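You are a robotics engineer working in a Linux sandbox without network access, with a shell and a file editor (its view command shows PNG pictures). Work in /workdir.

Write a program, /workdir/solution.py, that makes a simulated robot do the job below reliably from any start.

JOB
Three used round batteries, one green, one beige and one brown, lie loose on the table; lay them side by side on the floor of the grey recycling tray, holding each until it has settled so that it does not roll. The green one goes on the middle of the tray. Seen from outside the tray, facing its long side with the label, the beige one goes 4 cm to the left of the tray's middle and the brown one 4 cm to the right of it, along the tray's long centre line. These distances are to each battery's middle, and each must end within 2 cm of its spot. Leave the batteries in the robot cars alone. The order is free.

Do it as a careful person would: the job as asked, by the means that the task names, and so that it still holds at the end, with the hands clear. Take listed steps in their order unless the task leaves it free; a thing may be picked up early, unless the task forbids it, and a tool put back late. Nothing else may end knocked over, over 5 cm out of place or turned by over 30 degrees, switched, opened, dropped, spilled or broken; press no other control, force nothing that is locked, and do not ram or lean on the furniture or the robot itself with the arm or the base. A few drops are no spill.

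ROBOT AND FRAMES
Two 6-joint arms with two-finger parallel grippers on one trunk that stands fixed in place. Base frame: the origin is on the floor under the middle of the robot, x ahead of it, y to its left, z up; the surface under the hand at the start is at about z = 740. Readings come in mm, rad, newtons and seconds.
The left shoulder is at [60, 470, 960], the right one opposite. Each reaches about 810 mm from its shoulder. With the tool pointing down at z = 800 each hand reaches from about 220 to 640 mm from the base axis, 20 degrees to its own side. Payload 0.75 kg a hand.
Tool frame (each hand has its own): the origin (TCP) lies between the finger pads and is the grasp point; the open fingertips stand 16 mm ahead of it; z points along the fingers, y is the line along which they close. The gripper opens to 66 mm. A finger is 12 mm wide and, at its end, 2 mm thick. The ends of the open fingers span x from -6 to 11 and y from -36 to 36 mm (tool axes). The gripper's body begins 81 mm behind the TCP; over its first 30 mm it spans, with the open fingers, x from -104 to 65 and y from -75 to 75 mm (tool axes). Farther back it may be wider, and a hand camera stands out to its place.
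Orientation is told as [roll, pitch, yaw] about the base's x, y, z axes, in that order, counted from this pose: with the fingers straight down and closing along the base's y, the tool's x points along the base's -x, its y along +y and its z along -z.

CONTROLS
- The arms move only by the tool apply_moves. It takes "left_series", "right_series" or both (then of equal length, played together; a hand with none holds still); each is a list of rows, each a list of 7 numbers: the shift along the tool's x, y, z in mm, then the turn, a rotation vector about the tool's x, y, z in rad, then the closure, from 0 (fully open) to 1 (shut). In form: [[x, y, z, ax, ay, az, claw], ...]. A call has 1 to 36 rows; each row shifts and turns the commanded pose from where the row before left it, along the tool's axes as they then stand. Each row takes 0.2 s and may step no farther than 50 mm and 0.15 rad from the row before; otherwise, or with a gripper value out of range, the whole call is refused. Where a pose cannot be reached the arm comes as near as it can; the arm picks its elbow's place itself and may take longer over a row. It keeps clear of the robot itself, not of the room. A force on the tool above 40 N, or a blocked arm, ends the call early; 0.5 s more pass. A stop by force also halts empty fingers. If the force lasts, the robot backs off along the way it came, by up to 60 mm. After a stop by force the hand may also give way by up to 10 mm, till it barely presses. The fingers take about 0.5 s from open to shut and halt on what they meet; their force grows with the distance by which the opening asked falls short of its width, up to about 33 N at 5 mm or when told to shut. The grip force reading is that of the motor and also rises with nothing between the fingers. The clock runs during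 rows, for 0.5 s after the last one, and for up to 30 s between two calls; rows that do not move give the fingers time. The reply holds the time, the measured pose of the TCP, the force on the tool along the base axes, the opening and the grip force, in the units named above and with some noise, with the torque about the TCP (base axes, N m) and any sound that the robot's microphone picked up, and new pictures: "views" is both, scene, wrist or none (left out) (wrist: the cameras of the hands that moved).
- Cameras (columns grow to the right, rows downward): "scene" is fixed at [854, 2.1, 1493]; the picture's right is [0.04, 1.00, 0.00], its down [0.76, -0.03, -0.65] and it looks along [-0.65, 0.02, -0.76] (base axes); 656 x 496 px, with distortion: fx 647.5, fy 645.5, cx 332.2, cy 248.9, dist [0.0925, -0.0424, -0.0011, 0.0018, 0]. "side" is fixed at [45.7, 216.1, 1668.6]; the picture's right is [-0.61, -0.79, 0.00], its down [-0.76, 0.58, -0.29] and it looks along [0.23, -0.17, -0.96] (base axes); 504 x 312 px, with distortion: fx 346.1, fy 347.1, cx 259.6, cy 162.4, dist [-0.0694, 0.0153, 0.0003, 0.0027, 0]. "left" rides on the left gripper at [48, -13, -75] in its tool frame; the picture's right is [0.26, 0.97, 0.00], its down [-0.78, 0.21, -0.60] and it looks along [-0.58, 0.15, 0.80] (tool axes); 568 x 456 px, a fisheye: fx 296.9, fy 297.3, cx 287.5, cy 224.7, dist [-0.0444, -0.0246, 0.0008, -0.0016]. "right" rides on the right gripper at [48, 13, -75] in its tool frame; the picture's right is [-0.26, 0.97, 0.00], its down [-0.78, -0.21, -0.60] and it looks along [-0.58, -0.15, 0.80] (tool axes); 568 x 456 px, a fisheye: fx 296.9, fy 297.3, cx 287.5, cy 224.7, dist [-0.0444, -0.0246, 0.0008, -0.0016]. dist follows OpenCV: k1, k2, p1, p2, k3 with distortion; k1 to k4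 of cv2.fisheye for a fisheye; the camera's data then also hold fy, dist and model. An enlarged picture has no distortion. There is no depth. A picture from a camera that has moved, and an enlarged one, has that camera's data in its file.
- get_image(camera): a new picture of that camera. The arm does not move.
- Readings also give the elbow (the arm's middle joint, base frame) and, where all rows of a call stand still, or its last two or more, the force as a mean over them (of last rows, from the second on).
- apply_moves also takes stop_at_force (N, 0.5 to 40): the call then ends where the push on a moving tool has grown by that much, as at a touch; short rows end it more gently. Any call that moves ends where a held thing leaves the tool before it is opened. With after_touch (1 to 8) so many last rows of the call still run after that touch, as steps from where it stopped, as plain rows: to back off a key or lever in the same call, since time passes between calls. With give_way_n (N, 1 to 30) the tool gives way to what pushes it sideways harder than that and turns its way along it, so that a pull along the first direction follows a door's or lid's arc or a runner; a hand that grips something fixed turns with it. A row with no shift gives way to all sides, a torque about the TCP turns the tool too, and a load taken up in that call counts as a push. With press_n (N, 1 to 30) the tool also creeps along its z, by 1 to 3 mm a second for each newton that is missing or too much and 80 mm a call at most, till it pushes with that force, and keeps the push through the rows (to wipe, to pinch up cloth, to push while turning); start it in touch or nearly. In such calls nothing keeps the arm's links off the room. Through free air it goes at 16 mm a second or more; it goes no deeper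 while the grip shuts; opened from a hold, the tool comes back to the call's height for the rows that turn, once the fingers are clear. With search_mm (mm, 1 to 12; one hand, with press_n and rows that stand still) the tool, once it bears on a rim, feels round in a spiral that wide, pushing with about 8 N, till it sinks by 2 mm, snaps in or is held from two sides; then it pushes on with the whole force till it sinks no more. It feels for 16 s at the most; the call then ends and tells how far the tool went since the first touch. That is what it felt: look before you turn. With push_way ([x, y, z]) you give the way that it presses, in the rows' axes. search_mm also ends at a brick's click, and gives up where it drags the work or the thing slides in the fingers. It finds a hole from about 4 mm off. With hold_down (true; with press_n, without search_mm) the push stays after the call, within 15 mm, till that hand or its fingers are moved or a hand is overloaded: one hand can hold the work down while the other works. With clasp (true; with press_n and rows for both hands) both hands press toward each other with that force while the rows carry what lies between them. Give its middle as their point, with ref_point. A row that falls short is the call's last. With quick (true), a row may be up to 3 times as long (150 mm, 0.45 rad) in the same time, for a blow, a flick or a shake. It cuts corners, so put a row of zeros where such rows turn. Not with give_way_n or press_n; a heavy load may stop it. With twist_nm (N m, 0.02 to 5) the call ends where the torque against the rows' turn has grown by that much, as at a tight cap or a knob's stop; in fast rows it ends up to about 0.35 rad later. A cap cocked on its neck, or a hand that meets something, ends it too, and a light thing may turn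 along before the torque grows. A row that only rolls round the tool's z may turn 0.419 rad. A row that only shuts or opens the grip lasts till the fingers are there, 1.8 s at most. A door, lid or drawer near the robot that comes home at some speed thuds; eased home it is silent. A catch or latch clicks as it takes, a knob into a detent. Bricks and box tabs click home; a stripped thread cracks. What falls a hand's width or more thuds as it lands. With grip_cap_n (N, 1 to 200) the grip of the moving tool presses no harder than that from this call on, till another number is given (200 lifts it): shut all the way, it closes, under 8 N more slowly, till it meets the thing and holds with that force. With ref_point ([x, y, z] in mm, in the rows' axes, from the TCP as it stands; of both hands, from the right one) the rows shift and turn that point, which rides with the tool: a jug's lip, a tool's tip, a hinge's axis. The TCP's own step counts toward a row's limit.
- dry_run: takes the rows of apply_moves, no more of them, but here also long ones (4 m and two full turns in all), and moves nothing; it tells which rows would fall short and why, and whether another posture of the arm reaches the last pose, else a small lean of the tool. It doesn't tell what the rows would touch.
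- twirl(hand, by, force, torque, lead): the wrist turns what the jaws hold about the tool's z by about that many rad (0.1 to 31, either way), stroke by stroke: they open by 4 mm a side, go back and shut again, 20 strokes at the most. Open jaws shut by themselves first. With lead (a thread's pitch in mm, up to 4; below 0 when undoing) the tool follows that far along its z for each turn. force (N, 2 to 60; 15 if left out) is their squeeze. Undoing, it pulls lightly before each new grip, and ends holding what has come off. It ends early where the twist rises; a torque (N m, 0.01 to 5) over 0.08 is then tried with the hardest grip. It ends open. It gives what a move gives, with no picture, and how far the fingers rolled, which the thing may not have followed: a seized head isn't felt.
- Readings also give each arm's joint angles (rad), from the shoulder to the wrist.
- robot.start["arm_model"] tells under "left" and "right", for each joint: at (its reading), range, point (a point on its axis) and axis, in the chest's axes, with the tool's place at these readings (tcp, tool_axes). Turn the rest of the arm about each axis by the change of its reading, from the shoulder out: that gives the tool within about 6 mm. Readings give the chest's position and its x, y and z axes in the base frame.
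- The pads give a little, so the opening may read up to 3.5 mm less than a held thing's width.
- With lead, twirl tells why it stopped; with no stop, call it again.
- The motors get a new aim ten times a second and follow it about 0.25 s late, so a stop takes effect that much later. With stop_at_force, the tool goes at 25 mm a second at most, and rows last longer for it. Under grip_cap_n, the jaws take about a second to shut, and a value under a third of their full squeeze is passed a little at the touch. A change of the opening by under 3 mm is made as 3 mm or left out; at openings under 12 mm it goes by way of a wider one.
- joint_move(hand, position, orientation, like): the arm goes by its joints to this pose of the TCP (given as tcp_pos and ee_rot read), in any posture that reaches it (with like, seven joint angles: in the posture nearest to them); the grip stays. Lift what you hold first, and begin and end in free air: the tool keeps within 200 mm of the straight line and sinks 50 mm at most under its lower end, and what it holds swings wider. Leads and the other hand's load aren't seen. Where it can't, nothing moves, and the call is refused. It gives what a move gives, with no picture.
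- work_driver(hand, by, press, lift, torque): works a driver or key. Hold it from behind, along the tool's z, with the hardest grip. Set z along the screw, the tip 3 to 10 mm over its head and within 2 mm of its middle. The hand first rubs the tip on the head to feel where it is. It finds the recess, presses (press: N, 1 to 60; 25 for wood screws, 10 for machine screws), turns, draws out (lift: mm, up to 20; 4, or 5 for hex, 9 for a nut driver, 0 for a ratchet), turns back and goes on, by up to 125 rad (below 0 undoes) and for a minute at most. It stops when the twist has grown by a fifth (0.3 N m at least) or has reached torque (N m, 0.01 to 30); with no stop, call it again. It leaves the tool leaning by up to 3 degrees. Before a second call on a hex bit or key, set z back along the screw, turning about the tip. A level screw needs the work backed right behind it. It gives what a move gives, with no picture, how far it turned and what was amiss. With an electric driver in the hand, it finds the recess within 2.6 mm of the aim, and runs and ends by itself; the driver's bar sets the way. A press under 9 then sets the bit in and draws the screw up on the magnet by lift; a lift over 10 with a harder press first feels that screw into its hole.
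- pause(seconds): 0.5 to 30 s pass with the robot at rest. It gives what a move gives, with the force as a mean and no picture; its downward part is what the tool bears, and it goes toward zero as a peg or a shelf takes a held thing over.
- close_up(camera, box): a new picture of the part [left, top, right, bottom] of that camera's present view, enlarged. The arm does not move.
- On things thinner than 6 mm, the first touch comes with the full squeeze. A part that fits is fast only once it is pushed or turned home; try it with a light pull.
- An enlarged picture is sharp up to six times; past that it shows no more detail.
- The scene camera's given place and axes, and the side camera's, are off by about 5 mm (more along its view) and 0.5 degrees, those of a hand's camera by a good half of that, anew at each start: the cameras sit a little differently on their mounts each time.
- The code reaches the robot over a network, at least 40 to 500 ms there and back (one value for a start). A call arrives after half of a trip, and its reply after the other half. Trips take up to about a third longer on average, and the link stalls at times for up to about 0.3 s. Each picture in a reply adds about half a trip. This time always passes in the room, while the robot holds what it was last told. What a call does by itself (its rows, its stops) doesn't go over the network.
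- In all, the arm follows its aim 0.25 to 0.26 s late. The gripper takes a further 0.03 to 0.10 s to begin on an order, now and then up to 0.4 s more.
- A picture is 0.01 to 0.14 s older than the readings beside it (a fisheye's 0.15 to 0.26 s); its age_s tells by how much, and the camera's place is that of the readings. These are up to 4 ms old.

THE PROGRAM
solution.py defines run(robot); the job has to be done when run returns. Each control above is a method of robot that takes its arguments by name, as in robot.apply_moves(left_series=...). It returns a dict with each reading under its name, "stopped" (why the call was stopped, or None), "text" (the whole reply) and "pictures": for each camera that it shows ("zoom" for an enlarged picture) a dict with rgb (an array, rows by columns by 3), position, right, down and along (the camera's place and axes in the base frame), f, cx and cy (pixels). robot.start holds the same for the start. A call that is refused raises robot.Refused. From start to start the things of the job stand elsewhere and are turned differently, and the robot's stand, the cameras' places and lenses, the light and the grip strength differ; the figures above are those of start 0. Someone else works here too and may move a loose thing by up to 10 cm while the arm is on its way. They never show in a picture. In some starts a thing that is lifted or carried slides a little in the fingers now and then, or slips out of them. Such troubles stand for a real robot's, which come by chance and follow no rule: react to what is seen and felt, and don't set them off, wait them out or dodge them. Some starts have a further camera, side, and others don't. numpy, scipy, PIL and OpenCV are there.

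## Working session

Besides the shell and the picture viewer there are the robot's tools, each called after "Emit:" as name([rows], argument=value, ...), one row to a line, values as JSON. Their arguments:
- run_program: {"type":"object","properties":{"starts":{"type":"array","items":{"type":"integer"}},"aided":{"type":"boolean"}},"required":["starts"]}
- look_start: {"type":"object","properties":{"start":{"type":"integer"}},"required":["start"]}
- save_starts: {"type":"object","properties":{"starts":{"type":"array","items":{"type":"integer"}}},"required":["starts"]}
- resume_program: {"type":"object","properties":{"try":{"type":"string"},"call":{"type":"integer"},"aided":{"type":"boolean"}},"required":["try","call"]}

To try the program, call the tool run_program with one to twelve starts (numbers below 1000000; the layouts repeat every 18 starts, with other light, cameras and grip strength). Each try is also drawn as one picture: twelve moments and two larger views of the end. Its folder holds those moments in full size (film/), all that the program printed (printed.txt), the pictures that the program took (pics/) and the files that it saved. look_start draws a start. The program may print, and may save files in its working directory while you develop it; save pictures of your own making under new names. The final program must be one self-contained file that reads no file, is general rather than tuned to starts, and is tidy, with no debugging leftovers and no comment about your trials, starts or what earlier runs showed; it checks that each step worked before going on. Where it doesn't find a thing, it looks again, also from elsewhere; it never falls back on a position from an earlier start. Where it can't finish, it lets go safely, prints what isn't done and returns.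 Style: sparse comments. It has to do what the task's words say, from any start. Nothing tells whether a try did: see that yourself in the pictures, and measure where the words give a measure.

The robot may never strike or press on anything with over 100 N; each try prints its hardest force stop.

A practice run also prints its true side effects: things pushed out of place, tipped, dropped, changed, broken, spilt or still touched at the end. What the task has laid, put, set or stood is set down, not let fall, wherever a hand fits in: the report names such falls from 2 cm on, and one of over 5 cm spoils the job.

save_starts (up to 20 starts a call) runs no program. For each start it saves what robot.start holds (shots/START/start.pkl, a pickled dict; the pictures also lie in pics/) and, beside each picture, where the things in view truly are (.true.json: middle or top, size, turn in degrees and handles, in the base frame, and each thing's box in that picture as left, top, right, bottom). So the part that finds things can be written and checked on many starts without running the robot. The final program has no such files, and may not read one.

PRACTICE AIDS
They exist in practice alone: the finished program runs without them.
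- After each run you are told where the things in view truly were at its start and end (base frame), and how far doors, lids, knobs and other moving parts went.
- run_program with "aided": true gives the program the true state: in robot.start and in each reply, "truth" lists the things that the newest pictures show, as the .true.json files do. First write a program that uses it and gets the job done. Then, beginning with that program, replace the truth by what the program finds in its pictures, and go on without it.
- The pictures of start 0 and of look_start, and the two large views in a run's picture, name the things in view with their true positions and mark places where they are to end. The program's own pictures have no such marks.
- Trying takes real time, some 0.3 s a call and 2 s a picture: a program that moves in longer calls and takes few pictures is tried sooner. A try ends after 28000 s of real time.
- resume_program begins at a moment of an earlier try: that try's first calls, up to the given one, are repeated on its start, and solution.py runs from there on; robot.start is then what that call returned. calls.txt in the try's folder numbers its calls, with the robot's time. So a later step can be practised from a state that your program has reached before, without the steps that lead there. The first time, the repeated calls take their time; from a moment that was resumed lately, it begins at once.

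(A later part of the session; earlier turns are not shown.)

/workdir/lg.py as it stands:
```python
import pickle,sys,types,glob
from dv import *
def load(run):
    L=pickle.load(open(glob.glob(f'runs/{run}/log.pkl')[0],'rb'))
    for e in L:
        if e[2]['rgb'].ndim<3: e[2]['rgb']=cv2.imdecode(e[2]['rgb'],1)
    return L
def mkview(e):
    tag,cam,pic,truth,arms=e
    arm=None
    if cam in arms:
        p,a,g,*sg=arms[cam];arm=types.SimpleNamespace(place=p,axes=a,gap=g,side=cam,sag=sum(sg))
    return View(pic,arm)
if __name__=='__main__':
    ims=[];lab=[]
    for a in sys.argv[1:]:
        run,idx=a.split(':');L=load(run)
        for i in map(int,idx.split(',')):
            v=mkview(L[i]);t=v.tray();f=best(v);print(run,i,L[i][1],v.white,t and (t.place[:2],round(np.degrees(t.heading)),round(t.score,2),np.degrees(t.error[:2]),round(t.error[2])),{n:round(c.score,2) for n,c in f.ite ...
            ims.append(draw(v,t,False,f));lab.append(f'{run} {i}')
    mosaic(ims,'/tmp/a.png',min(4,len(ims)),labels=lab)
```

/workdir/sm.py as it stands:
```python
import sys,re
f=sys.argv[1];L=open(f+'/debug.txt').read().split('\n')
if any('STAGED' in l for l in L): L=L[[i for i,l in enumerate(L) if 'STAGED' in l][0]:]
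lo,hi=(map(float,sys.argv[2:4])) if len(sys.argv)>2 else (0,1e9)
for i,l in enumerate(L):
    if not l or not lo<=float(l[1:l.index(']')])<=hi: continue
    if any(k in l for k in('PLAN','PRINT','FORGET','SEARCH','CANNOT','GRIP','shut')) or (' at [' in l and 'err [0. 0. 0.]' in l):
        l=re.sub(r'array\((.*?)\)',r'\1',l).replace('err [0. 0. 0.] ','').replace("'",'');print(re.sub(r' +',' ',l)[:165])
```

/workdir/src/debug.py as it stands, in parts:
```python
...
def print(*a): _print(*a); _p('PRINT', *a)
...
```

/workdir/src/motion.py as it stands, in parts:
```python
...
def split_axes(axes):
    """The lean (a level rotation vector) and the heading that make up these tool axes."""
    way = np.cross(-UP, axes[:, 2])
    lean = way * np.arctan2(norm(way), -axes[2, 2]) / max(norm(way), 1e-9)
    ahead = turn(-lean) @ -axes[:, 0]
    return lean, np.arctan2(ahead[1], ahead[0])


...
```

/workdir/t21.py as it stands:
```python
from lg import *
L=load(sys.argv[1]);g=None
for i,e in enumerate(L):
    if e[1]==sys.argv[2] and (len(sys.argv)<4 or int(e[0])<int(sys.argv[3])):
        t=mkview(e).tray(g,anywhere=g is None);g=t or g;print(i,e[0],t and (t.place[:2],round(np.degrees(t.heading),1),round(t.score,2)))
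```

```bash
cd /workdir; export OMP_NUM_THREADS=1 OPENBLAS_NUM_THREADS=1; cut -c1-210 runs/024_start138/debug.txt | sed -n 1,200p | awk -F']' '{t=substr($1,2)+0; if (t>=85) print}' | head -90; python t21.py 024_start138 scene
```

```text
[86]   eased [287.3  85.8 751.7] 5 60.4/-1 60.5/-2 60.7/-4
[96]   #12 tray [330.8  72.3] -13d s0.88 [-2.2  0.2  0.2]
[96]   #12 at [287.7  85.7 836.4] err [-0.7  0.  -1.2] gap 66 sag -1.4 {'beige': '[289.1  83.8] 76d s0.94 off[1.5 1.8]'} {'beige'}
[96]   #13 tray [330.6  72. ] -12d s0.89 [-2.5  0.4  0.4]
[96]   #13 at [287.7  85.7 836.4] err [-0.7  0.  -1.2] gap 66 sag -1.4 {'beige': '[288.9  83.6] 76d s0.95 off[1.8 1.7]'} {'beige'}
[103] survey {'tray': '[330.6  72. ] -12d s0.89', 'green': '[ 362.6 -130.3] 89d s0.90', 'brown': '[ 355.5 -224.6] 89d s0.92', 'beige': '[288.9  83.6] 76d s0.95'} {'beige'}
[103] PLAN ('green', 'right', 2.0, -15, array([15. , -0.3]), 89, array([14.6, -3.2]), 78, None, 0.0, array([0., 0.]), 34, 0.0)
[109]   #16 at [ 363.6 -141.1  821.9] err [ 1.2  0.9 -0.6] gap 66 sag 0.0 {'green': '[ 368.3 -115.4] 80d s0.75 off[-26.    0.1]'} {'beige'}
[109]   #17 at [ 363.6 -141.1  821.9] err [ 1.2  0.9 -0.6] gap 66 sag 0.0 {'green': '[ 368.1 -115.6] 80d s0.76 off[-25.9  -0. ]'} {'beige'}
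[113]   #18 at [ 369.2 -115.   779. ] err [1.2 0.6 0. ] gap 34 sag 0.0 {'green': '[ 366.6 -123.5] 79d s0.79 off[ 8.9 -0.9]'} {'beige'}
[113]   #19 at [ 369.2 -115.   779. ] err [1.2 0.6 0. ] gap 34 sag 0.0 {'green': '[ 366.5 -123.5] 79d s0.79 off[ 8.9 -1.1]'} {'beige'}
[116]   #20 at [ 364.6 -123.9  776.6] err [-1.9 -0.4 -2.4] gap 34 sag 0.0 {'green': '[ 369.5 -123.3] 78d s0.76 off[-1.5  4.7]'} {'beige'}
[116]   #21 at [ 364.6 -123.9  776.6] err [-1.9 -0.4 -2.4] gap 34 sag 0.0 {'green': '[ 369.5 -123.3] 78d s0.76 off[-1.5  4.7]'} {'beige'}
[120]   #22 at [ 371.4 -121.3  781.2] err [1.8 2.  2.2] gap 34 sag 0.0 {'green': '[ 367.9 -122.6] 79d s0.61 off[ 1.9 -3.2]'} {'beige'}
[120]   #23 at [ 371.4 -121.3  781.2] err [1.8 2.  2.2] gap 34 sag 0.0 {'green': '[ 367.6 -122.6] 78d s0.59 off[ 2.  -3.4]'} {'beige'}
[123]   #24 at [ 368.1 -123.1  779.1] err [ 0.4 -0.5  0.1] gap 34 sag 0.0 {'green': '[ 368.8 -122.9] 78d s0.74 off[-0.3  0.7]'} {'beige'}
[123]   #25 at [ 368.1 -123.1  779.1] err [ 0.4 -0.5  0.1] gap 34 sag 0.0 {'green': '[ 368.9 -122.9] 78d s0.72 off[-0.3  0.8]'} {'beige'}
[123]   GRIP 0.0 [0. 0.] 34 0.0 room 65.9
[133]   touch [ 370.1 -120.1  755.7] gap 34.4 7 68.8/6 67.4/6 66.2/6 64.4/7 64.4/10
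[136]   eased [ 370.2 -119.4  756.2] 2 64.6/1 64.9/-1
[136]   #26 at [ 370.2 -119.4  756.2] err [0. 0. 0.] gap 34 sag 5.9 {'green': '[ 368.5 -129.3] 78d s0.73 off[10.   0.4]'} {'beige'}
[150]   touch [ 368.6 -130.9  755.2] gap 34.4 9 70.8/6 68.9/6 66.7/6 64.0/7 63.9/13
[153]   eased [ 368.6 -130.7  756.1] 2 64.2/1 64.8/-1
[153]   #27 at [ 368.6 -130.7  756.1] err [0. 0. 0.] gap 34 sag 5.7 {'green': '[ 371.2 -128.2] 77d s0.73 off[-3.  2.]'} {'beige'}
[155]   shut [ 369.3 -130.7  756.1] gap 12.9
[161]   #28 tray [321.2  81.2] -14d s0.67 [-1.3 -1.5 -3.9]
[163]   #29 tray [319.1  80.1] -15d s0.72 [-1.4 -0.6 -2.2]
[171]   touch [318.9  77.1 766.3] gap 12.7 5 78.1/5 75.9/5 75.6/7 75.1/8 75.0/10
[174]   eased [319.1  77.4 768.1] 1 76.8/0
[183]   #30 tray [323.9  82.9] -15d s0.82 [-1.4 -3.4 -2. ]
[183]   #30 at [315.1  61.2 839.8] err [ 0.5 -1.  -2.8] gap 66 sag 5.7 {'green': '[321.9  85.5] 76d s0.75 off[-25.2   0.6]', 'beige': '[284.   97.2] 74d s0.68 off[-26.1 -39.8]'} {'beige', 'green'}
[183]   #31 tray [323.8  82.9] -15d s0.81 [-1.3 -3.3 -2. ]
[183]   #31 at [315.1  61.2 839.8] err [ 0.5 -1.  -2.8] gap 66 sag 5.7 {'green': '[321.7  85.6] 76d s0.75 off[-25.2   0.5]', 'beige': '[283.9  97.1] 74d s0.64 off[-25.8 -40. ]'} {'beige', 'green'}
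[191] survey {'tray': '[323.8  82.9] -15d s0.81', 'brown': '[ 355.5 -224.6] 89d s0.92', 'beige': '[283.9  97.1] 74d s0.64', 'green': '[321.7  85.6] 76d s0.75'} {'beige', 'green'}
[191] PLAN ('brown', 'right', 3.1, -18, array([18. , -0.4]), 89, array([17.4, -4.8]), 75, None, 0.0, array([0., 0.]), 34, 0.0)
[197]   #34 at [ 357.3 -238.   821.6] err [ 2.1  0.5 -0.2] gap 66 sag 0.0 {'brown': '[ 375.8 -199.6] 79d s0.88 off[-41.2  10.7]'} {'beige', 'green'}
[197]   #35 at [ 357.3 -238.   821.6] err [ 2.1  0.5 -0.2] gap 66 sag 0.0 {'brown': '[ 375.6 -199.9] 79d s0.88 off[-40.9  10.5]'} {'beige', 'green'}
[200]   #36 at [ 375.1 -214.3  822.5] err [ 2.2 -0.7  0.7] gap 66 sag 0.0 {'brown': '[ 368.2 -200.1] 79d s0.89 off[-12.6  -9.3]'} {'beige', 'green'}
[200]   #37 at [ 375.1 -214.3  822.5] err [ 2.2 -0.7  0.7] gap 66 sag 0.0 {'brown': '[ 368.  -200.3] 80d s0.88 off[-12.5  -9.5]'} {'beige', 'green'}
[204]   #38 at [ 368.6 -200.4  779.6] err [ 0.6 -0.1  0.6] gap 34 sag 0.0 {'brown': '[ 369.1 -208.5] 78d s0.87 off[7.8 2.1]'} {'beige', 'green'}
[204]   #39 at [ 368.6 -200.4  779.6] err [ 0.6 -0.1  0.6] gap 34 sag 0.0 {'brown': '[ 369.1 -208.4] 78d s0.87 off[7.7 2.2]'} {'beige', 'green'}
[207]   #40 at [ 369.7 -208.1  778. ] err [ 0.5  0.3 -1. ] gap 34 sag 0.0 {'brown': '[ 371.7 -207.2] 77d s0.86 off[-1.4  1.8]'} {'beige', 'green'}
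[207]   #41 at [ 369.7 -208.1  778. ] err [ 0.5  0.3 -1. ] gap 34 sag 0.0 {'brown': '[ 371.6 -207.4] 77d s0.86 off[-1.1  1.7]'} {'beige', 'green'}
[207]   GRIP 0.0 [0. 0.] 34 0.0 room 204.2
[219]   touch [ 376.5 -205.   755.5] gap 34.2 8 68.3/7 66.1/7 65.0/7 64.0/8 64.0/13
[223]   eased [ 376.8 -205.2  756.1] 3 64.3/0 64.5/-3 64.6/-4
[223]   #42 at [ 376.8 -205.2  756.1] err [0. 0. 0.] gap 34 sag 5.3 {'brown': '[ 371.1 -213.5] 78d s0.67 off[ 9.3 -3.8]'} {'beige', 'green'}
[225]   shut [ 377.1 -204.6  756.5] gap 12.9
[231]   #43 tray None None
[237]   #46 tray None None
[242]   #49 tray None None
[242] FORGET tray [323.8  82.9] -15d s0.81
[248]   #52 tray [298.7 136.3] 13d s0.85 [-0.9 -4.  -5.3]
[251]   #53 tray [297.2 139.1] 10d s0.85 [ 1.7 -4.  -2.3]
[255]   TEXT stopped in row 9 (right hand): the held thing left the tool; the commanded pose is now the measured one
[255] PRINT Setback: the right arm was stopped: stopped in row 9 (right hand): the held thing left the tool; the commanded pose is now the measured one
[263] FORGET green [321.7  85.6] 76d s0.75
[263] FORGET beige [283.9  97.1] 74d s0.64
[263] survey {'tray': '[297.2 139.1] 10d s0.85', 'green': '[299.7 109.5] 108d s0.70', 'brown': '[345.2 142.6] 121d s0.90', 'beige': '[261.1 101. ] 105d s0.96'} set()
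[263] vote None 0.00 [[0.0, 0.0], [0.14, 3.73]] [299.4 109.5] 16d s0.78
[263] vote None 0.00 [[0.0, 0.0], [0.02, 0.95]] [303.8 122.5] 17d s0.76
[276] vote left 1.00 [[0.0, 26.12], [0.0, 0.0]] [287. 121.] 10d s0.67
[276] PLAN ('green', 'left', 0.0, 0, array([ 0., -0.]), -72, array([ 0., -0.]), -80, None, 0.0, array([0., 0.]), 34, 0.0)
[281]   #57 tray [313.4 122. ] 10d s0.78 [-1.7 -0.5  1.3]
[281]   #57 at [300.2 106.8 823.5] err [ 0.4 -2.7 -0.5] gap 66 sag 0.0 {'green': '[315.5 122. ] 100d s0.85 off[-12.4  17.7]', 'brown': '[367.2 150.8] 116d s0.57 off[-10.6  79.5]', 'beige': '[276.3 117.7] 99d s0
[281]   #58 tray [313.5 121.9] 10d s0.78 [-1.8 -0.5  1.3]
[281]   #58 at [300.2 106.8 823.5] err [ 0.4 -2.7 -0.5] gap 66 sag 0.0 {'green': '[315.6 122. ] 100d s0.86 off[-12.2  17.8]', 'brown': '[367.4 150.9] 116d s0.55 off[-10.7  79.7]', 'beige': '[276.4 117.7] 99d s0
[288] survey {'tray': '[313.5 121.9] 10d s0.78', 'green': '[315.6 122. ] 100d s0.86', 'brown': '[367.4 150.9] 116d s0.55', 'beige': '[276.4 117.7] 99d s0.92'} {'beige', 'green'}
[288] PLAN ('brown', 'left', 10.8, 0, array([ 0., -0.]), -64, array([ 0., -0.]), -80, None, 0.0, array([-7.9,  9.5]), 28, 10.8)
[295]   #61 tray [300.8 131. ] 10d s0.76 [-1.2  1.7  0.3]
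[295]   #61 at [359.5 158.  822.9] err [ 0.  -2.4 -1.1] gap 66 sag 0.0 {'green': '[305.1 130.2] 98d s0.50 off[ 19.8 -57.8]', 'brown': '[354.5 157.1] 114d s0.89 off[-1.3 -4.9]', 'beige': '[266.7 123.7] 100d s0.9
[295]   #62 tray [301.2 130.4] 10d s0.78 [-0.8  2.2  2.3]
[295]   #62 at [359.5 158.  822.9] err [ 0.  -2.4 -1.1] gap 66 sag 0.0 {'green': '[304.2 129.5] 98d s0.50 off[ 20.6 -58.7]', 'brown': '[354.4 157.1] 114d s0.89 off[-1.4 -5. ]', 'beige': '[265.  123.3] 100d s0.9
[300]   #63 at [346.  166.6 776.2] err [-0.7 -0.2 -2.8] gap 28 sag 0.0 {'brown': '[354.  153.7] 114d s0.55 off[15.   2.2]', 'beige': '[266.2 122.9] 100d s0.72 off[ 28.5 -86.4]'} {'beige', 'green'}
[300]   #64 at [346.  166.6 776.2] err [-0.7 -0.2 -2.8] gap 28 sag 0.0 {'brown': '[354.  153.6] 113d s0.52 off[15.1  2.2]', 'beige': '[266.2 123. ] 100d s0.72 off[ 28.7 -86.4]'} {'beige', 'green'}
[300]   GRIP 0.0 [-7.7  9.7] 28 9.4 room 0.6
[314]   touch [346.4 160.6 750.5] gap 27.7 9 65.8/6 61.7/4 60.9/6 59.8/8 59.5/12
[318]   eased [347.  159.8 751.5] 3 59.5/1 59.8/-1 60.5/-1
[318]   #65 at [347.  159.8 751.5] err [0. 0. 0.] gap 28 sag 2.5 {} {'beige', 'green'}
[320]   shut [347.7 158.7 752.7] gap 12.9
[325]   #66 tray [304.5 130.8] 11d s0.80 [0.  1.9 4.5]
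[339]   touch [342.7 146.  752.6] gap 12.9 10 66.3/5 63.5/5 61.3/6 61.3/8 61.6/10
[346]   eased [343.  144.9 753.2] 4 62.0/-1 62.0/-2 62.2/-2
[356]   #67 tray [304. 130.] 10d s0.77 [-1.9  1.3  0.3]
[356]   #67 at [342.8 144.1 840.8] err [ 0.3 -1.5 -0.7] gap 66 sag 2.5 {'green': '[309.6 128.2] 100d s0.84 off[ 10.2 -35.4]', 'brown': '[342.2 138.7] 99d s0.87 off[ 5.2 -1.4]', 'beige': '[271.4 123.6] 99d s0.76
[356]   #68 tray [304.  129.8] 10d s0.77 [-1.9  1.4  0.3]
[356]   #68 at [342.8 144.1 840.8] err [ 0.3 -1.5 -0.7] gap 66 sag 2.5 {'green': '[309.5 128. ] 100d s0.84 off[ 10.2 -35.5]', 'brown': '[342.2 138.7] 99d s0.85 off[ 5.3 -1.4]', 'beige': '[271.4 123.4] 99d s0.82
[362] survey {'tray': '[304.  129.8] 10d s0.77', 'green': '[309.5 128. ] 100d s0.84', 'beige': '[271.4 123.4] 99d s0.82', 'brown': '[342.2 138.7] 99d s0.85'} {'brown', 'beige', 'green'}
[362] PRINT All three batteries are laid.
0 11 (array([320.6,  60.6]), np.float64(-5.7), np.float64(0.89))
14 103 (array([320.3,  60.4]), np.float64(-5.6), np.float64(0.85))
32 191 (array([320.4,  60.7]), np.float64(-5.6), np.float64(0.8))
44 231 None
47 237 None
50 242 None
54 263 (array([299.4, 109.6]), np.float64(15.7), np.float64(0.78))
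59 288 (array([299.4, 109.5]), np.float64(15.8), np.float64(0.78))
69 362 (array([300.7, 108.9]), np.float64(15.9), np.float64(0.74))
```

```bash
cd /workdir; export OMP_NUM_THREADS=1 OPENBLAS_NUM_THREADS=1; awk '$0 ~ / 2[2-5][0-9]\.[0-9]/' runs/024_start138/calls.txt | cut -c1-200 | head -30; python - <<'E'
from lg import *
L=load('024_start138')
for i in (27,28,29,42,43,46,49,52,53):
    p,a,g,s=L[i][4]['right'];print(i,p,np.degrees(split_axes(a)[0]),round(np.degrees(split_axes(a)[1])),g,s)
E
python lg.py 024_start138:28,32,42,43,44,45,46,47,49,52,53,54 >/dev/null
```

```text
164 220.5 s apply_moves
165 221.7 s apply_moves
166 223.0 s apply_moves
167 223.1 s get_image
168 225.1 s apply_moves
169 227.6 s apply_moves
170 231.4 s apply_moves
171 231.5 s get_image
172 232.7 s get_image
173 232.8 s get_image
174 236.6 s apply_moves
175 236.7 s get_image
176 237.8 s get_image
177 238.0 s get_image
178 241.9 s apply_moves
179 242.0 s get_image
180 243.1 s get_image
181 243.3 s get_image
182 248.4 s apply_moves
183 248.5 s get_image
184 250.9 s apply_moves
185 251.0 s get_image
186 254.8 s apply_moves
187 255.6 s joint_move
188 258.1 s apply_moves
27 [ 368.6 -130.7  756.1] [14.7 -2.6  0. ] 78 34.0 5.660362369783684
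28 [329.7  67.7 791.7] [14.4 -3.3  0. ] 78 12.7 5.660362369783684
29 [321.1  77.8 791.5] [14.4 -3.2  0. ] 76 12.7 5.660362369783684
42 [ 376.8 -205.2  756.1] [18.1 -4.3  0. ] 79 33.8 5.315732438120676
43 [365.2  80.6 792.5] [17.2 -4.8  0. ] 75 11.8 5.315732438120676
46 [364.6  82.1 811.8] [17.3 -4.7  0. ] 75 11.8 5.315732438120676
49 [364.5  80.9 824.1] [17.1 -4.7  0. ] 75 11.8 5.315732438120676
52 [336.5 132.5 835.8] [20.  -6.2  0. ] 107 11.8 5.315732438120676
53 [332.3 146.8 835. ] [ 21.  -12.5   0. ] 106 11.8 5.315732438120676
```

View /tmp/a.png

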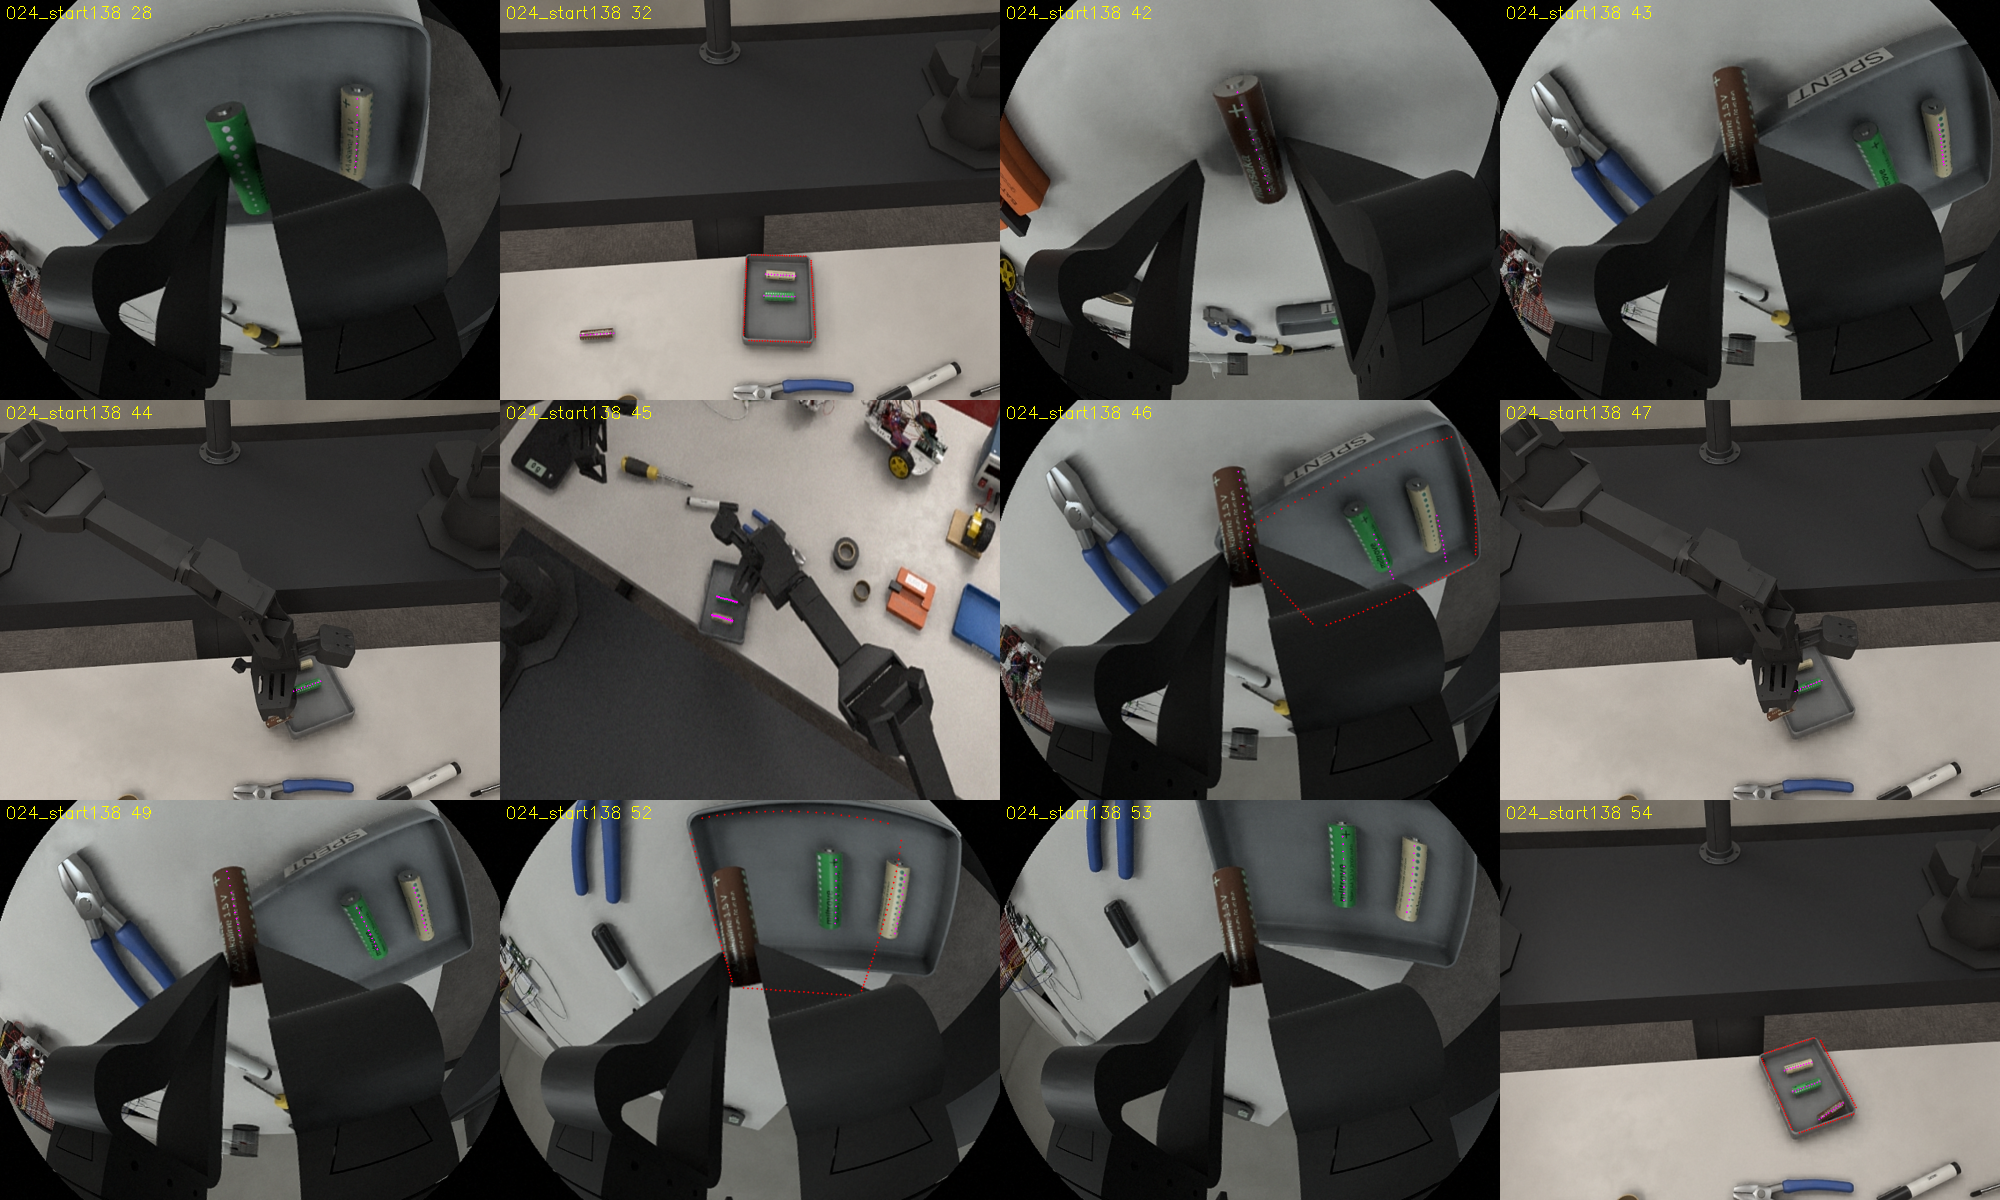

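```bash
cd /workdir; export OMP_NUM_THREADS=1 OPENBLAS_NUM_THREADS=1; for s in 133 135; do echo "== $s"; python sm.py runs/024_start$s | cut -c1-170; grep " tray " runs/024_start$s/debug.txt | grep -v "gap\|survey" | cut -c1-80 | awk '{printf "%s | ", $0} END{print ""}' | sed 's/  */ /g'; done
```

```text
== 133
[25] PLAN (beige, left, 0.0, 0, [ 0., -0.], -88, [ 0., -0.], -97, None, 0.0, [0., 0.], 34, 0.0)
[40] FORGET beige [362.4 247.3] 89d s0.93
[40] PRINT Setback: the beige battery is not where it was seen
[45] PLAN (beige, left, 0.1, 0, [ 0., -0.], 19, [ 0., -0.], -97, None, 0.0, [0., 0.], 34, 0.0)
[56] GRIP 0.0 [0. 0.] 34 0.0 room 28.0
[75] #17 at [283.9 172. 749.1] gap 34 sag -0.1 {beige: [282.3 174.6] -158d s0.91 off[-0.6 2.9]} 
[77] shut [284.3 171.7 749.4] gap 13.0
[79] PRINT Setback: the left arm was stopped: stopped in row 6 (left hand): the held thing left the tool; the commanded pose is now the measured one
[86] PLAN (beige, left, 0.2, 0, [ 0., -0.], 24, [ 0., -0.], -97, None, 0.0, [0., 0.], 34, 0.0)
[100] GRIP 0.0 [0. 0.] 34 0.0 room 26.6
[116] #26 at [282.1 172.4 748.7] gap 34 sag -0.4 {beige: [279. 173.] -158d s0.91 off[-2.7 1.8]} 
[118] shut [282.1 172.2 748.8] gap 13.0
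[124] PRINT Setback: the left arm was stopped: stopped in row 14 (left hand): the held thing left the tool; the commanded pose is now the measured one
[130] PLAN (beige, left, 0.0, 0, [ 0., -0.], -7, [ 0., -0.], -97, None, 0.0, [0., 0.], 34, 0.0)
[140] GRIP 0.0 [0. 0.] 34 0.0 room 112.7
[159] #33 at [354.1 249.5 747.8] gap 34 sag -1.3 {beige: [354.6 249.9] 171d s0.93 off[0.5 0.4]} 
[161] shut [353.9 248.6 747.9] gap 13.0
[202] PLAN (brown, right, 1.2, -12, [12. , -0.1], 90, [11.9, -1.5], 83, None, 0.0, [0., 0.], 34, 0.0)
[216] GRIP 0.0 [0. 0.] 34 0.0 room 54.7
[225] #46 at [330.9 -63.4 755.5] gap 34 sag 5.2 {brown: [333.5 -66.4] 83d s0.96 off[2.7 3. ]} {beige}
[227] shut [330.3 -62.6 756. ] gap 13.0
[249] PRINT Setback: the tray could not be made out from above
[283] PLAN (brown, right, 1.0, -9, [ 8.9, -1.2], 83, [ 8.9, -1.1], 83, None, 0.0, [0., 0.], 34, 0.0)
[297] GRIP 0.0 [0. 0.] 34 0.0 room 55.4
[310] #65 at [326.1 -56.3 754.9] gap 34 sag 5.0 {brown: [326.8 -63.9] 83d s0.92 off[7.4 1.7]} {beige}
[312] shut [325.9 -56.7 755.1] gap 13.0
[331] PRINT Setback: the tray could not be made out from above
[364] PLAN (brown, right, 1.2, -12, [11.9, -1.5], 83, [11.8, -2.2], 79, None, 0.0, [0., 0.], 34, 0.0)
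[378] GRIP 0.0 [0. 0.] 34 0.0 room 53.2
[387] #82 at [324.7 -56.7 757.1] gap 34 sag 6.8 {brown: [326.1 -63.7] 82d s0.98 off[6.8 2.4]} {beige}
[389] shut [324.7 -55.6 757.4] gap 13.0
[439] PLAN (green, right, 2.3, -15, [15. , -0.8], 87, [14.2, -5.8], 79, None, 0.0, [0., 0.], 34, 0.0)
[452] GRIP 0.0 [0. 0.] 34 0.0 room 207.2
[465] #102 at [ 299.3 -198.7 754.6] gap 34 sag 4.2 {green: [ 300.6 -207.1] 81d s0.93 off[8.1 2.6]} {beige, brown}
[467] shut [ 299.9 -199.1 754.7] gap 13.0
[504] PRINT All three batteries are laid.
[168] #34 tray [367.5 50.9] 173d s0.82 [ 0.8 -1.4 1.5] | [170] #35 tray [366.7 50.6] 173d s0.83 [ 1. -0.8 2. ] | [195] #36 tray [367.5 52.1] 173d s0.82 [ 1.5 -0.1 1. ] | [195] #37 tray [367.2 51.9] 173d s0.82 [ 1.4 -0.1 1.1] | [232] #47 tray None None | [237] #50 tray None None | [242] #53 tray [359.9 59.2] 169d s0.73 [-0.9 -3.9 2.6] | [244] #54 tray [353.5 55.5] 172d s0.60 [-1.5 -1.7 1.3] | [247] #55 tray [356.1 58.9] 167d s0.69 [ 0.4 -3.6 2.7] | [249] #56 tray [352.6 55.7] 173d s0.61 [-0.8 -1.8 1.5] | [249] PRINT Setback: the tray could not be made out from above | [317] #66 tray [358.4 53. ] 169d s0.61 [-3.3 -3. 4.3] | [319] #67 tray [359.8 56. ] 175d s0.59 [ 0.3 -1.5 -1.1] | [322] #68 tray None None | [327] #71 tray [357.8 54.4] 169d s0.65 [-1.6 -4. 4.1] | [329] #72 tray [353.9 54.4] 173d s0.61 [-1.4 -1.8 -0.8] | [331] #73 tray [353.9 55.6] 169d s0.71 [-1.9 -2.8 2.8] | [331] PRINT Setback: the tray could not be made out from above | [394] #83 tray [358.5 54.6] 175d s0.59 [-0.2 -2.3 0.5] | [397] #84 tray None None | [402] #87 tray [359.4 56.1] 169d s0.62 [-1.5 -3.7 4.8] | [404] #88 tray None None | [408] #91 tray [358.9 56.1] 169d s0.73 [-1.3 -4.6 4.1] | [431] #92 tray [359.5 62.4] 169d s0.76 [ 1.1 -4. 4.4] | [431] #93 tray [359.6 62. ] 169d s0.77 [ 0.7 -4.4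 4.8] | [473] #103 tray [359. 54.5] 170d s0.59 [-2.7 -2.1 2. ] | [475] #104 tray [360.4 59.6] 169d s0.70 [-1.4 -2.3 0.5] | [496] #105 tray [361.7 65. ] 168d s0.75 [ 0.9 -4.1 -0.3] | [496] #106 tray [362. 64.7] 168d s0.75 [ 0.6 -4.3 -0.3] | 
== 135
[28] PLAN (beige, left, 0.1, 0, [ 0., -0.], -89, [ 0., -0.], 14, None, 0.0, [0., 0.], 34, 0.0)
[36] GRIP 0.0 [0. 0.] 34 0.0 room 73.3
[56] #7 at [293.6 272.4 747.6] gap 34 sag -1.5 {beige: [290.4 267.8] 91d s0.80 off[ 4.5 -3.4]} 
[58] shut [294.4 272.5 747.9] gap 12.9
[79] PRINT Setback: the tray could not be made out from above
[121] PLAN (beige, left, 0.1, 0, [ 0., -0.], -89, [ 0., -0.], 17, None, 0.0, [0., 0.], 34, 0.0)
[145] GRIP 0.0 [0. 0.] 34 0.0 room 66.9
[164] #24 at [375.7 317.8 747.5] gap 34 sag -1.6 {beige: [374.5 316.1] -158d s0.97 off[-1.7 -1.2]} 
[167] shut [376.5 317.9 747.6] gap 12.8
[190] PRINT Setback: the tray could not be made out from above
[238] PLAN (beige, left, 0.1, 0, [ 0., -0.], 22, [ 0., -0.], 17, None, 0.0, [0., 0.], 34, 0.0)
[251] GRIP 0.0 [0. 0.] 34 0.0 room 73.2
[273] #37 at [374.3 325.8 747.5] gap 34 sag -1.6 {beige: [373.9 323.4] -158d s0.89 off[-1.2 -2.1]} 
[275] shut [374.6 326. 747.8] gap 12.9
[336] PLAN (brown, right, 4.9, 0, [ 0., -0.], 88, [ 0., -0.], 90, [294. -24.] 90d s1.00, 0.0, [0., 0.], 34, 0.0)
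[348] GRIP 0.0 [0. 0.] 34 0.0 room 46.2
[370] #52 at [ 365.5 -157.4 748.4] gap 34 sag -0.7 {brown: [ 364.4 -157.2] 90d s0.73 off[-0.1 -1.1]} {beige}
[372] shut [ 365.4 -156.6 749.2] gap 12.9
[410] PLAN (brown, left, 0.1, -3, [-3., 0.], -91, [ 0.9, -2.9], 18, None, 0.0, [0., 0.], 34, 0.0)
[422] GRIP 0.0 [0. 0.] 34 0.0 room 50.1
[445] #61 at [292.3 -14.8 745.5] gap 34 sag -3.6 {brown: [293.4 -21.2] 93d s0.75 off[6.4 0.7]} {beige}
[448] shut [292.6 -14.6 745.8] gap 12.9
[454] PRINT Setback: the left arm was stopped: stopped in row 10 (left hand): the held thing left the tool; the commanded pose is now the measured one
[460] PLAN (beige, left, 0.2, 0, [ 0., -0.], 18, [ 0., -0.], 18, None, 0.0, [0., 0.], 34, 0.0)
[476] PLAN (brown, left, 2.3, 0, [ 0., -0.], -54, [ 0., -0.], 17, None, 0.0, [-9.5, 7.9], 28, 2.2)
[484] PRINT Setback: the brown battery needs another approach
[491] PLAN (green, right, 5.0, 0, [ 0., -0.], 88, [ 0., -0.], 60, [330. -12.] 60d s1.00, 0.0, [0., 0.], 34, 0.0)
[504] GRIP 0.0 [0. 0.] 34 0.0 room 177.1
[526] #76 at [ 442.4 -109.7 748.1] gap 34 sag -0.9 {green: [ 442.4 -108.1] 90d s0.74 off[-1.6 0. ]} {beige}
[528] shut [ 442.4 -109.7 748.4] gap 12.8
[575] PLAN (green, left, 0.4, -3, [-4.1, -1. ], -121, [ 0.9, -2.9], 17, None, 0.0, [0., 0.], 34, 0.0)
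[591] GRIP 0.0 [0. 0.] 34 0.0 room 27.0
[611] #87 at [333. -11.1 747.4] gap 34 sag -1.9 {green: [330.6 -11.6] 63d s0.84 off[ 1.5 -1.9], brown: [299.7 50.9] 131d s0.51 off[-68.7 15.4]} {beige}
[613] shut [333.3 -11.4 747.7] gap 12.8
[664] PLAN (brown, left, 2.9, 0, [ 0., -0.], -52, [ 0., -0.], 17, None, 0.0, [-9.8, 7.6], 28, 2.8)
[678] GRIP 0.0 [-9.8 7.6] 28 7.5 room -0.2
[694] #99 at [290.3 66.3 756.5] gap 28 sag 7.4 {green: [351.1 137.5] -161d s0.81 off[80.3 48.2], brown: [294.9 62.8] 129d s0.43 off[5.5 1.4]} {beige, green}
[697] shut [291.4 64.1 760.1] gap 0.0
[698] PRINT Setback: the fingers did not close on the brown battery
[705] PLAN (brown, left, 11.0, 0, [ 0., -0.], -141, [ 0., -0.], -60, [294. 0.] 120d s1.00, 1.57, [-3.1, -2.5], 63, 6.5)
[719] GRIP 1.57 [-3.1 -2.5] 63 6.5 room 6.2
[741] #106 at [296.9 52.8 746.4] gap 63 sag -2.8 {brown: [298.8 56.2] 127d s0.48 off[-1.5 3.6]} {beige, green}
[744] shut [297.5 51.8 746.7] gap 49.0
[790] PLAN (brown, left, 0.3, 0, [ 0., -0.], -151, [ 0., -0.], 16, None, 0.0, [0., 0.], 34, 0.0)
[806] GRIP 0.0 [0. 0.] 34 0.0 room 29.9
[826] #117 at [298.3 0.6 745.8] gap 34 sag -3.4 {brown: [296.2 -2.7] -151d s0.96 off[-3.4 -1.9]} {beige, green}
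[828] shut [298.3 0.6 745.9] gap 12.9
[878] PRINT All three batteries are laid.
[66] #8 tray [345. 148.5] 109d s0.78 [2.1 0.6 3.3] | [69] #9 tray [348.1 137. ] 107d s0.79 [-1.1 0.9 2. ] | [72] #10 tray [342.4 156.5] 108d s0.81 [4.1 1.7 5.1] | [74] #11 tray [348.9 136.4] 107d s0.79 [-1.3 0.6 2.1] | [76] #12 tray [341.5 158.2] 108d s0.80 [4.4 1.9 5.3] | [79] #13 tray [349. 136.5] 107d s0.80 [-1.5 0.5 2.1] | [79] PRINT Setback: the tray could not be made out from above | [177] #25 tray [342.7 154.3] 108d s0.80 [3.6 1.5 4.5] | [180] #26 tray [348.7 136.9] 107d s0.80 [-1.1 0.6 2.1] | [182] #27 tray [340.9 159.3] 108d s0.80 [4.8 1.9 5.6] | [185] #28 tray [348.9 136.6] 107d s0.80 [-1.4 0.5 2.1] | [188] #29 tray [341.2 158.5] 108d s0.80 [4.5 1.8 5.3] | [190] #30 tray [349.1 136.6] 107d s0.80 [-1.3 0.5 2. ] | [190] PRINT Setback: the tray could not be made out from above | [281] #38 tray [340.8 158.7] 108d s0.81 [4.6 2. 5.8] | [284] #39 tray [348.9 136.1] 107d s0.81 [-1.5 0.8 1.8] | [286] #40 tray [341.6 157.1] 108d s0.80 [4.2 1.8 5.3] | [289] #41 tray [348.8 135.7] 107d s0.81 [-1.9 0.6 2.1] | [292] #42 tray [346.3 142.6] 108d s0.80 [0.8 0.8 2.4] | [294] #43 tray [347.1 139.6] 108d s0.79 [0.1 0.9 2. ] | [327] #44 tray [348.9 137.3] 108d s0.84 [-0.9 0.3 3.8] | [327] #45 tray [348.9 137.7] 108d s0.84 [-0.7 0.3 3.7] | [468] #64 tray [348.8 138.5] 107d s0.84 [-0.2 0.2 4.6] | [468] #65 tray [348.9 138.8] 107d s0.85 [-0. 0.1 4.5] | [484] #68 tray [346.7 139.8] 107d s0.84 [-0.2 1.1 0.4] | [484] #69 tray [346.7 140. ] 107d s0.85 [-0.2 1.1 0.5] | [622] #88 tray [350.1 135.8] 106d s0.74 [-1.1 0.4 0.5] | [651] #89 tray [352.9 137. ] 107d s0.82 [-0.5 -0.7 2.4] | [651] #90 tray [351.2 140. ] 107d s0.82 [ 0.4 -0.1 2.3] | [651] #91 tray [350.5 136.2] 107d s0.82 [-0.8 0.3 2. ] | [651] #92 tray [351.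 136.2] 107d s0.83 [-0.8 0.2 2.2] | [672] #95 tray [348.1 139.2] 106d s0.78 [-0.1 1.9 3. ] | [672] #96 tray [348.1 139.2] 106d s0.79 [-0.1 2. 3. ] | [713] #102 tray None None | [713] #103 tray None None | [838] #118 tray [353.6 137.6] 107d s0.70 [-0.1 0.7 -0.3] | [870] #119 tray [353.8 135.6] 108d s0.77 [-1.1 0.8 -0.2] | [870] #120 tray [353.8 135.2] 108d s0.77 [-1.1 0.8 -0.1] | 
```

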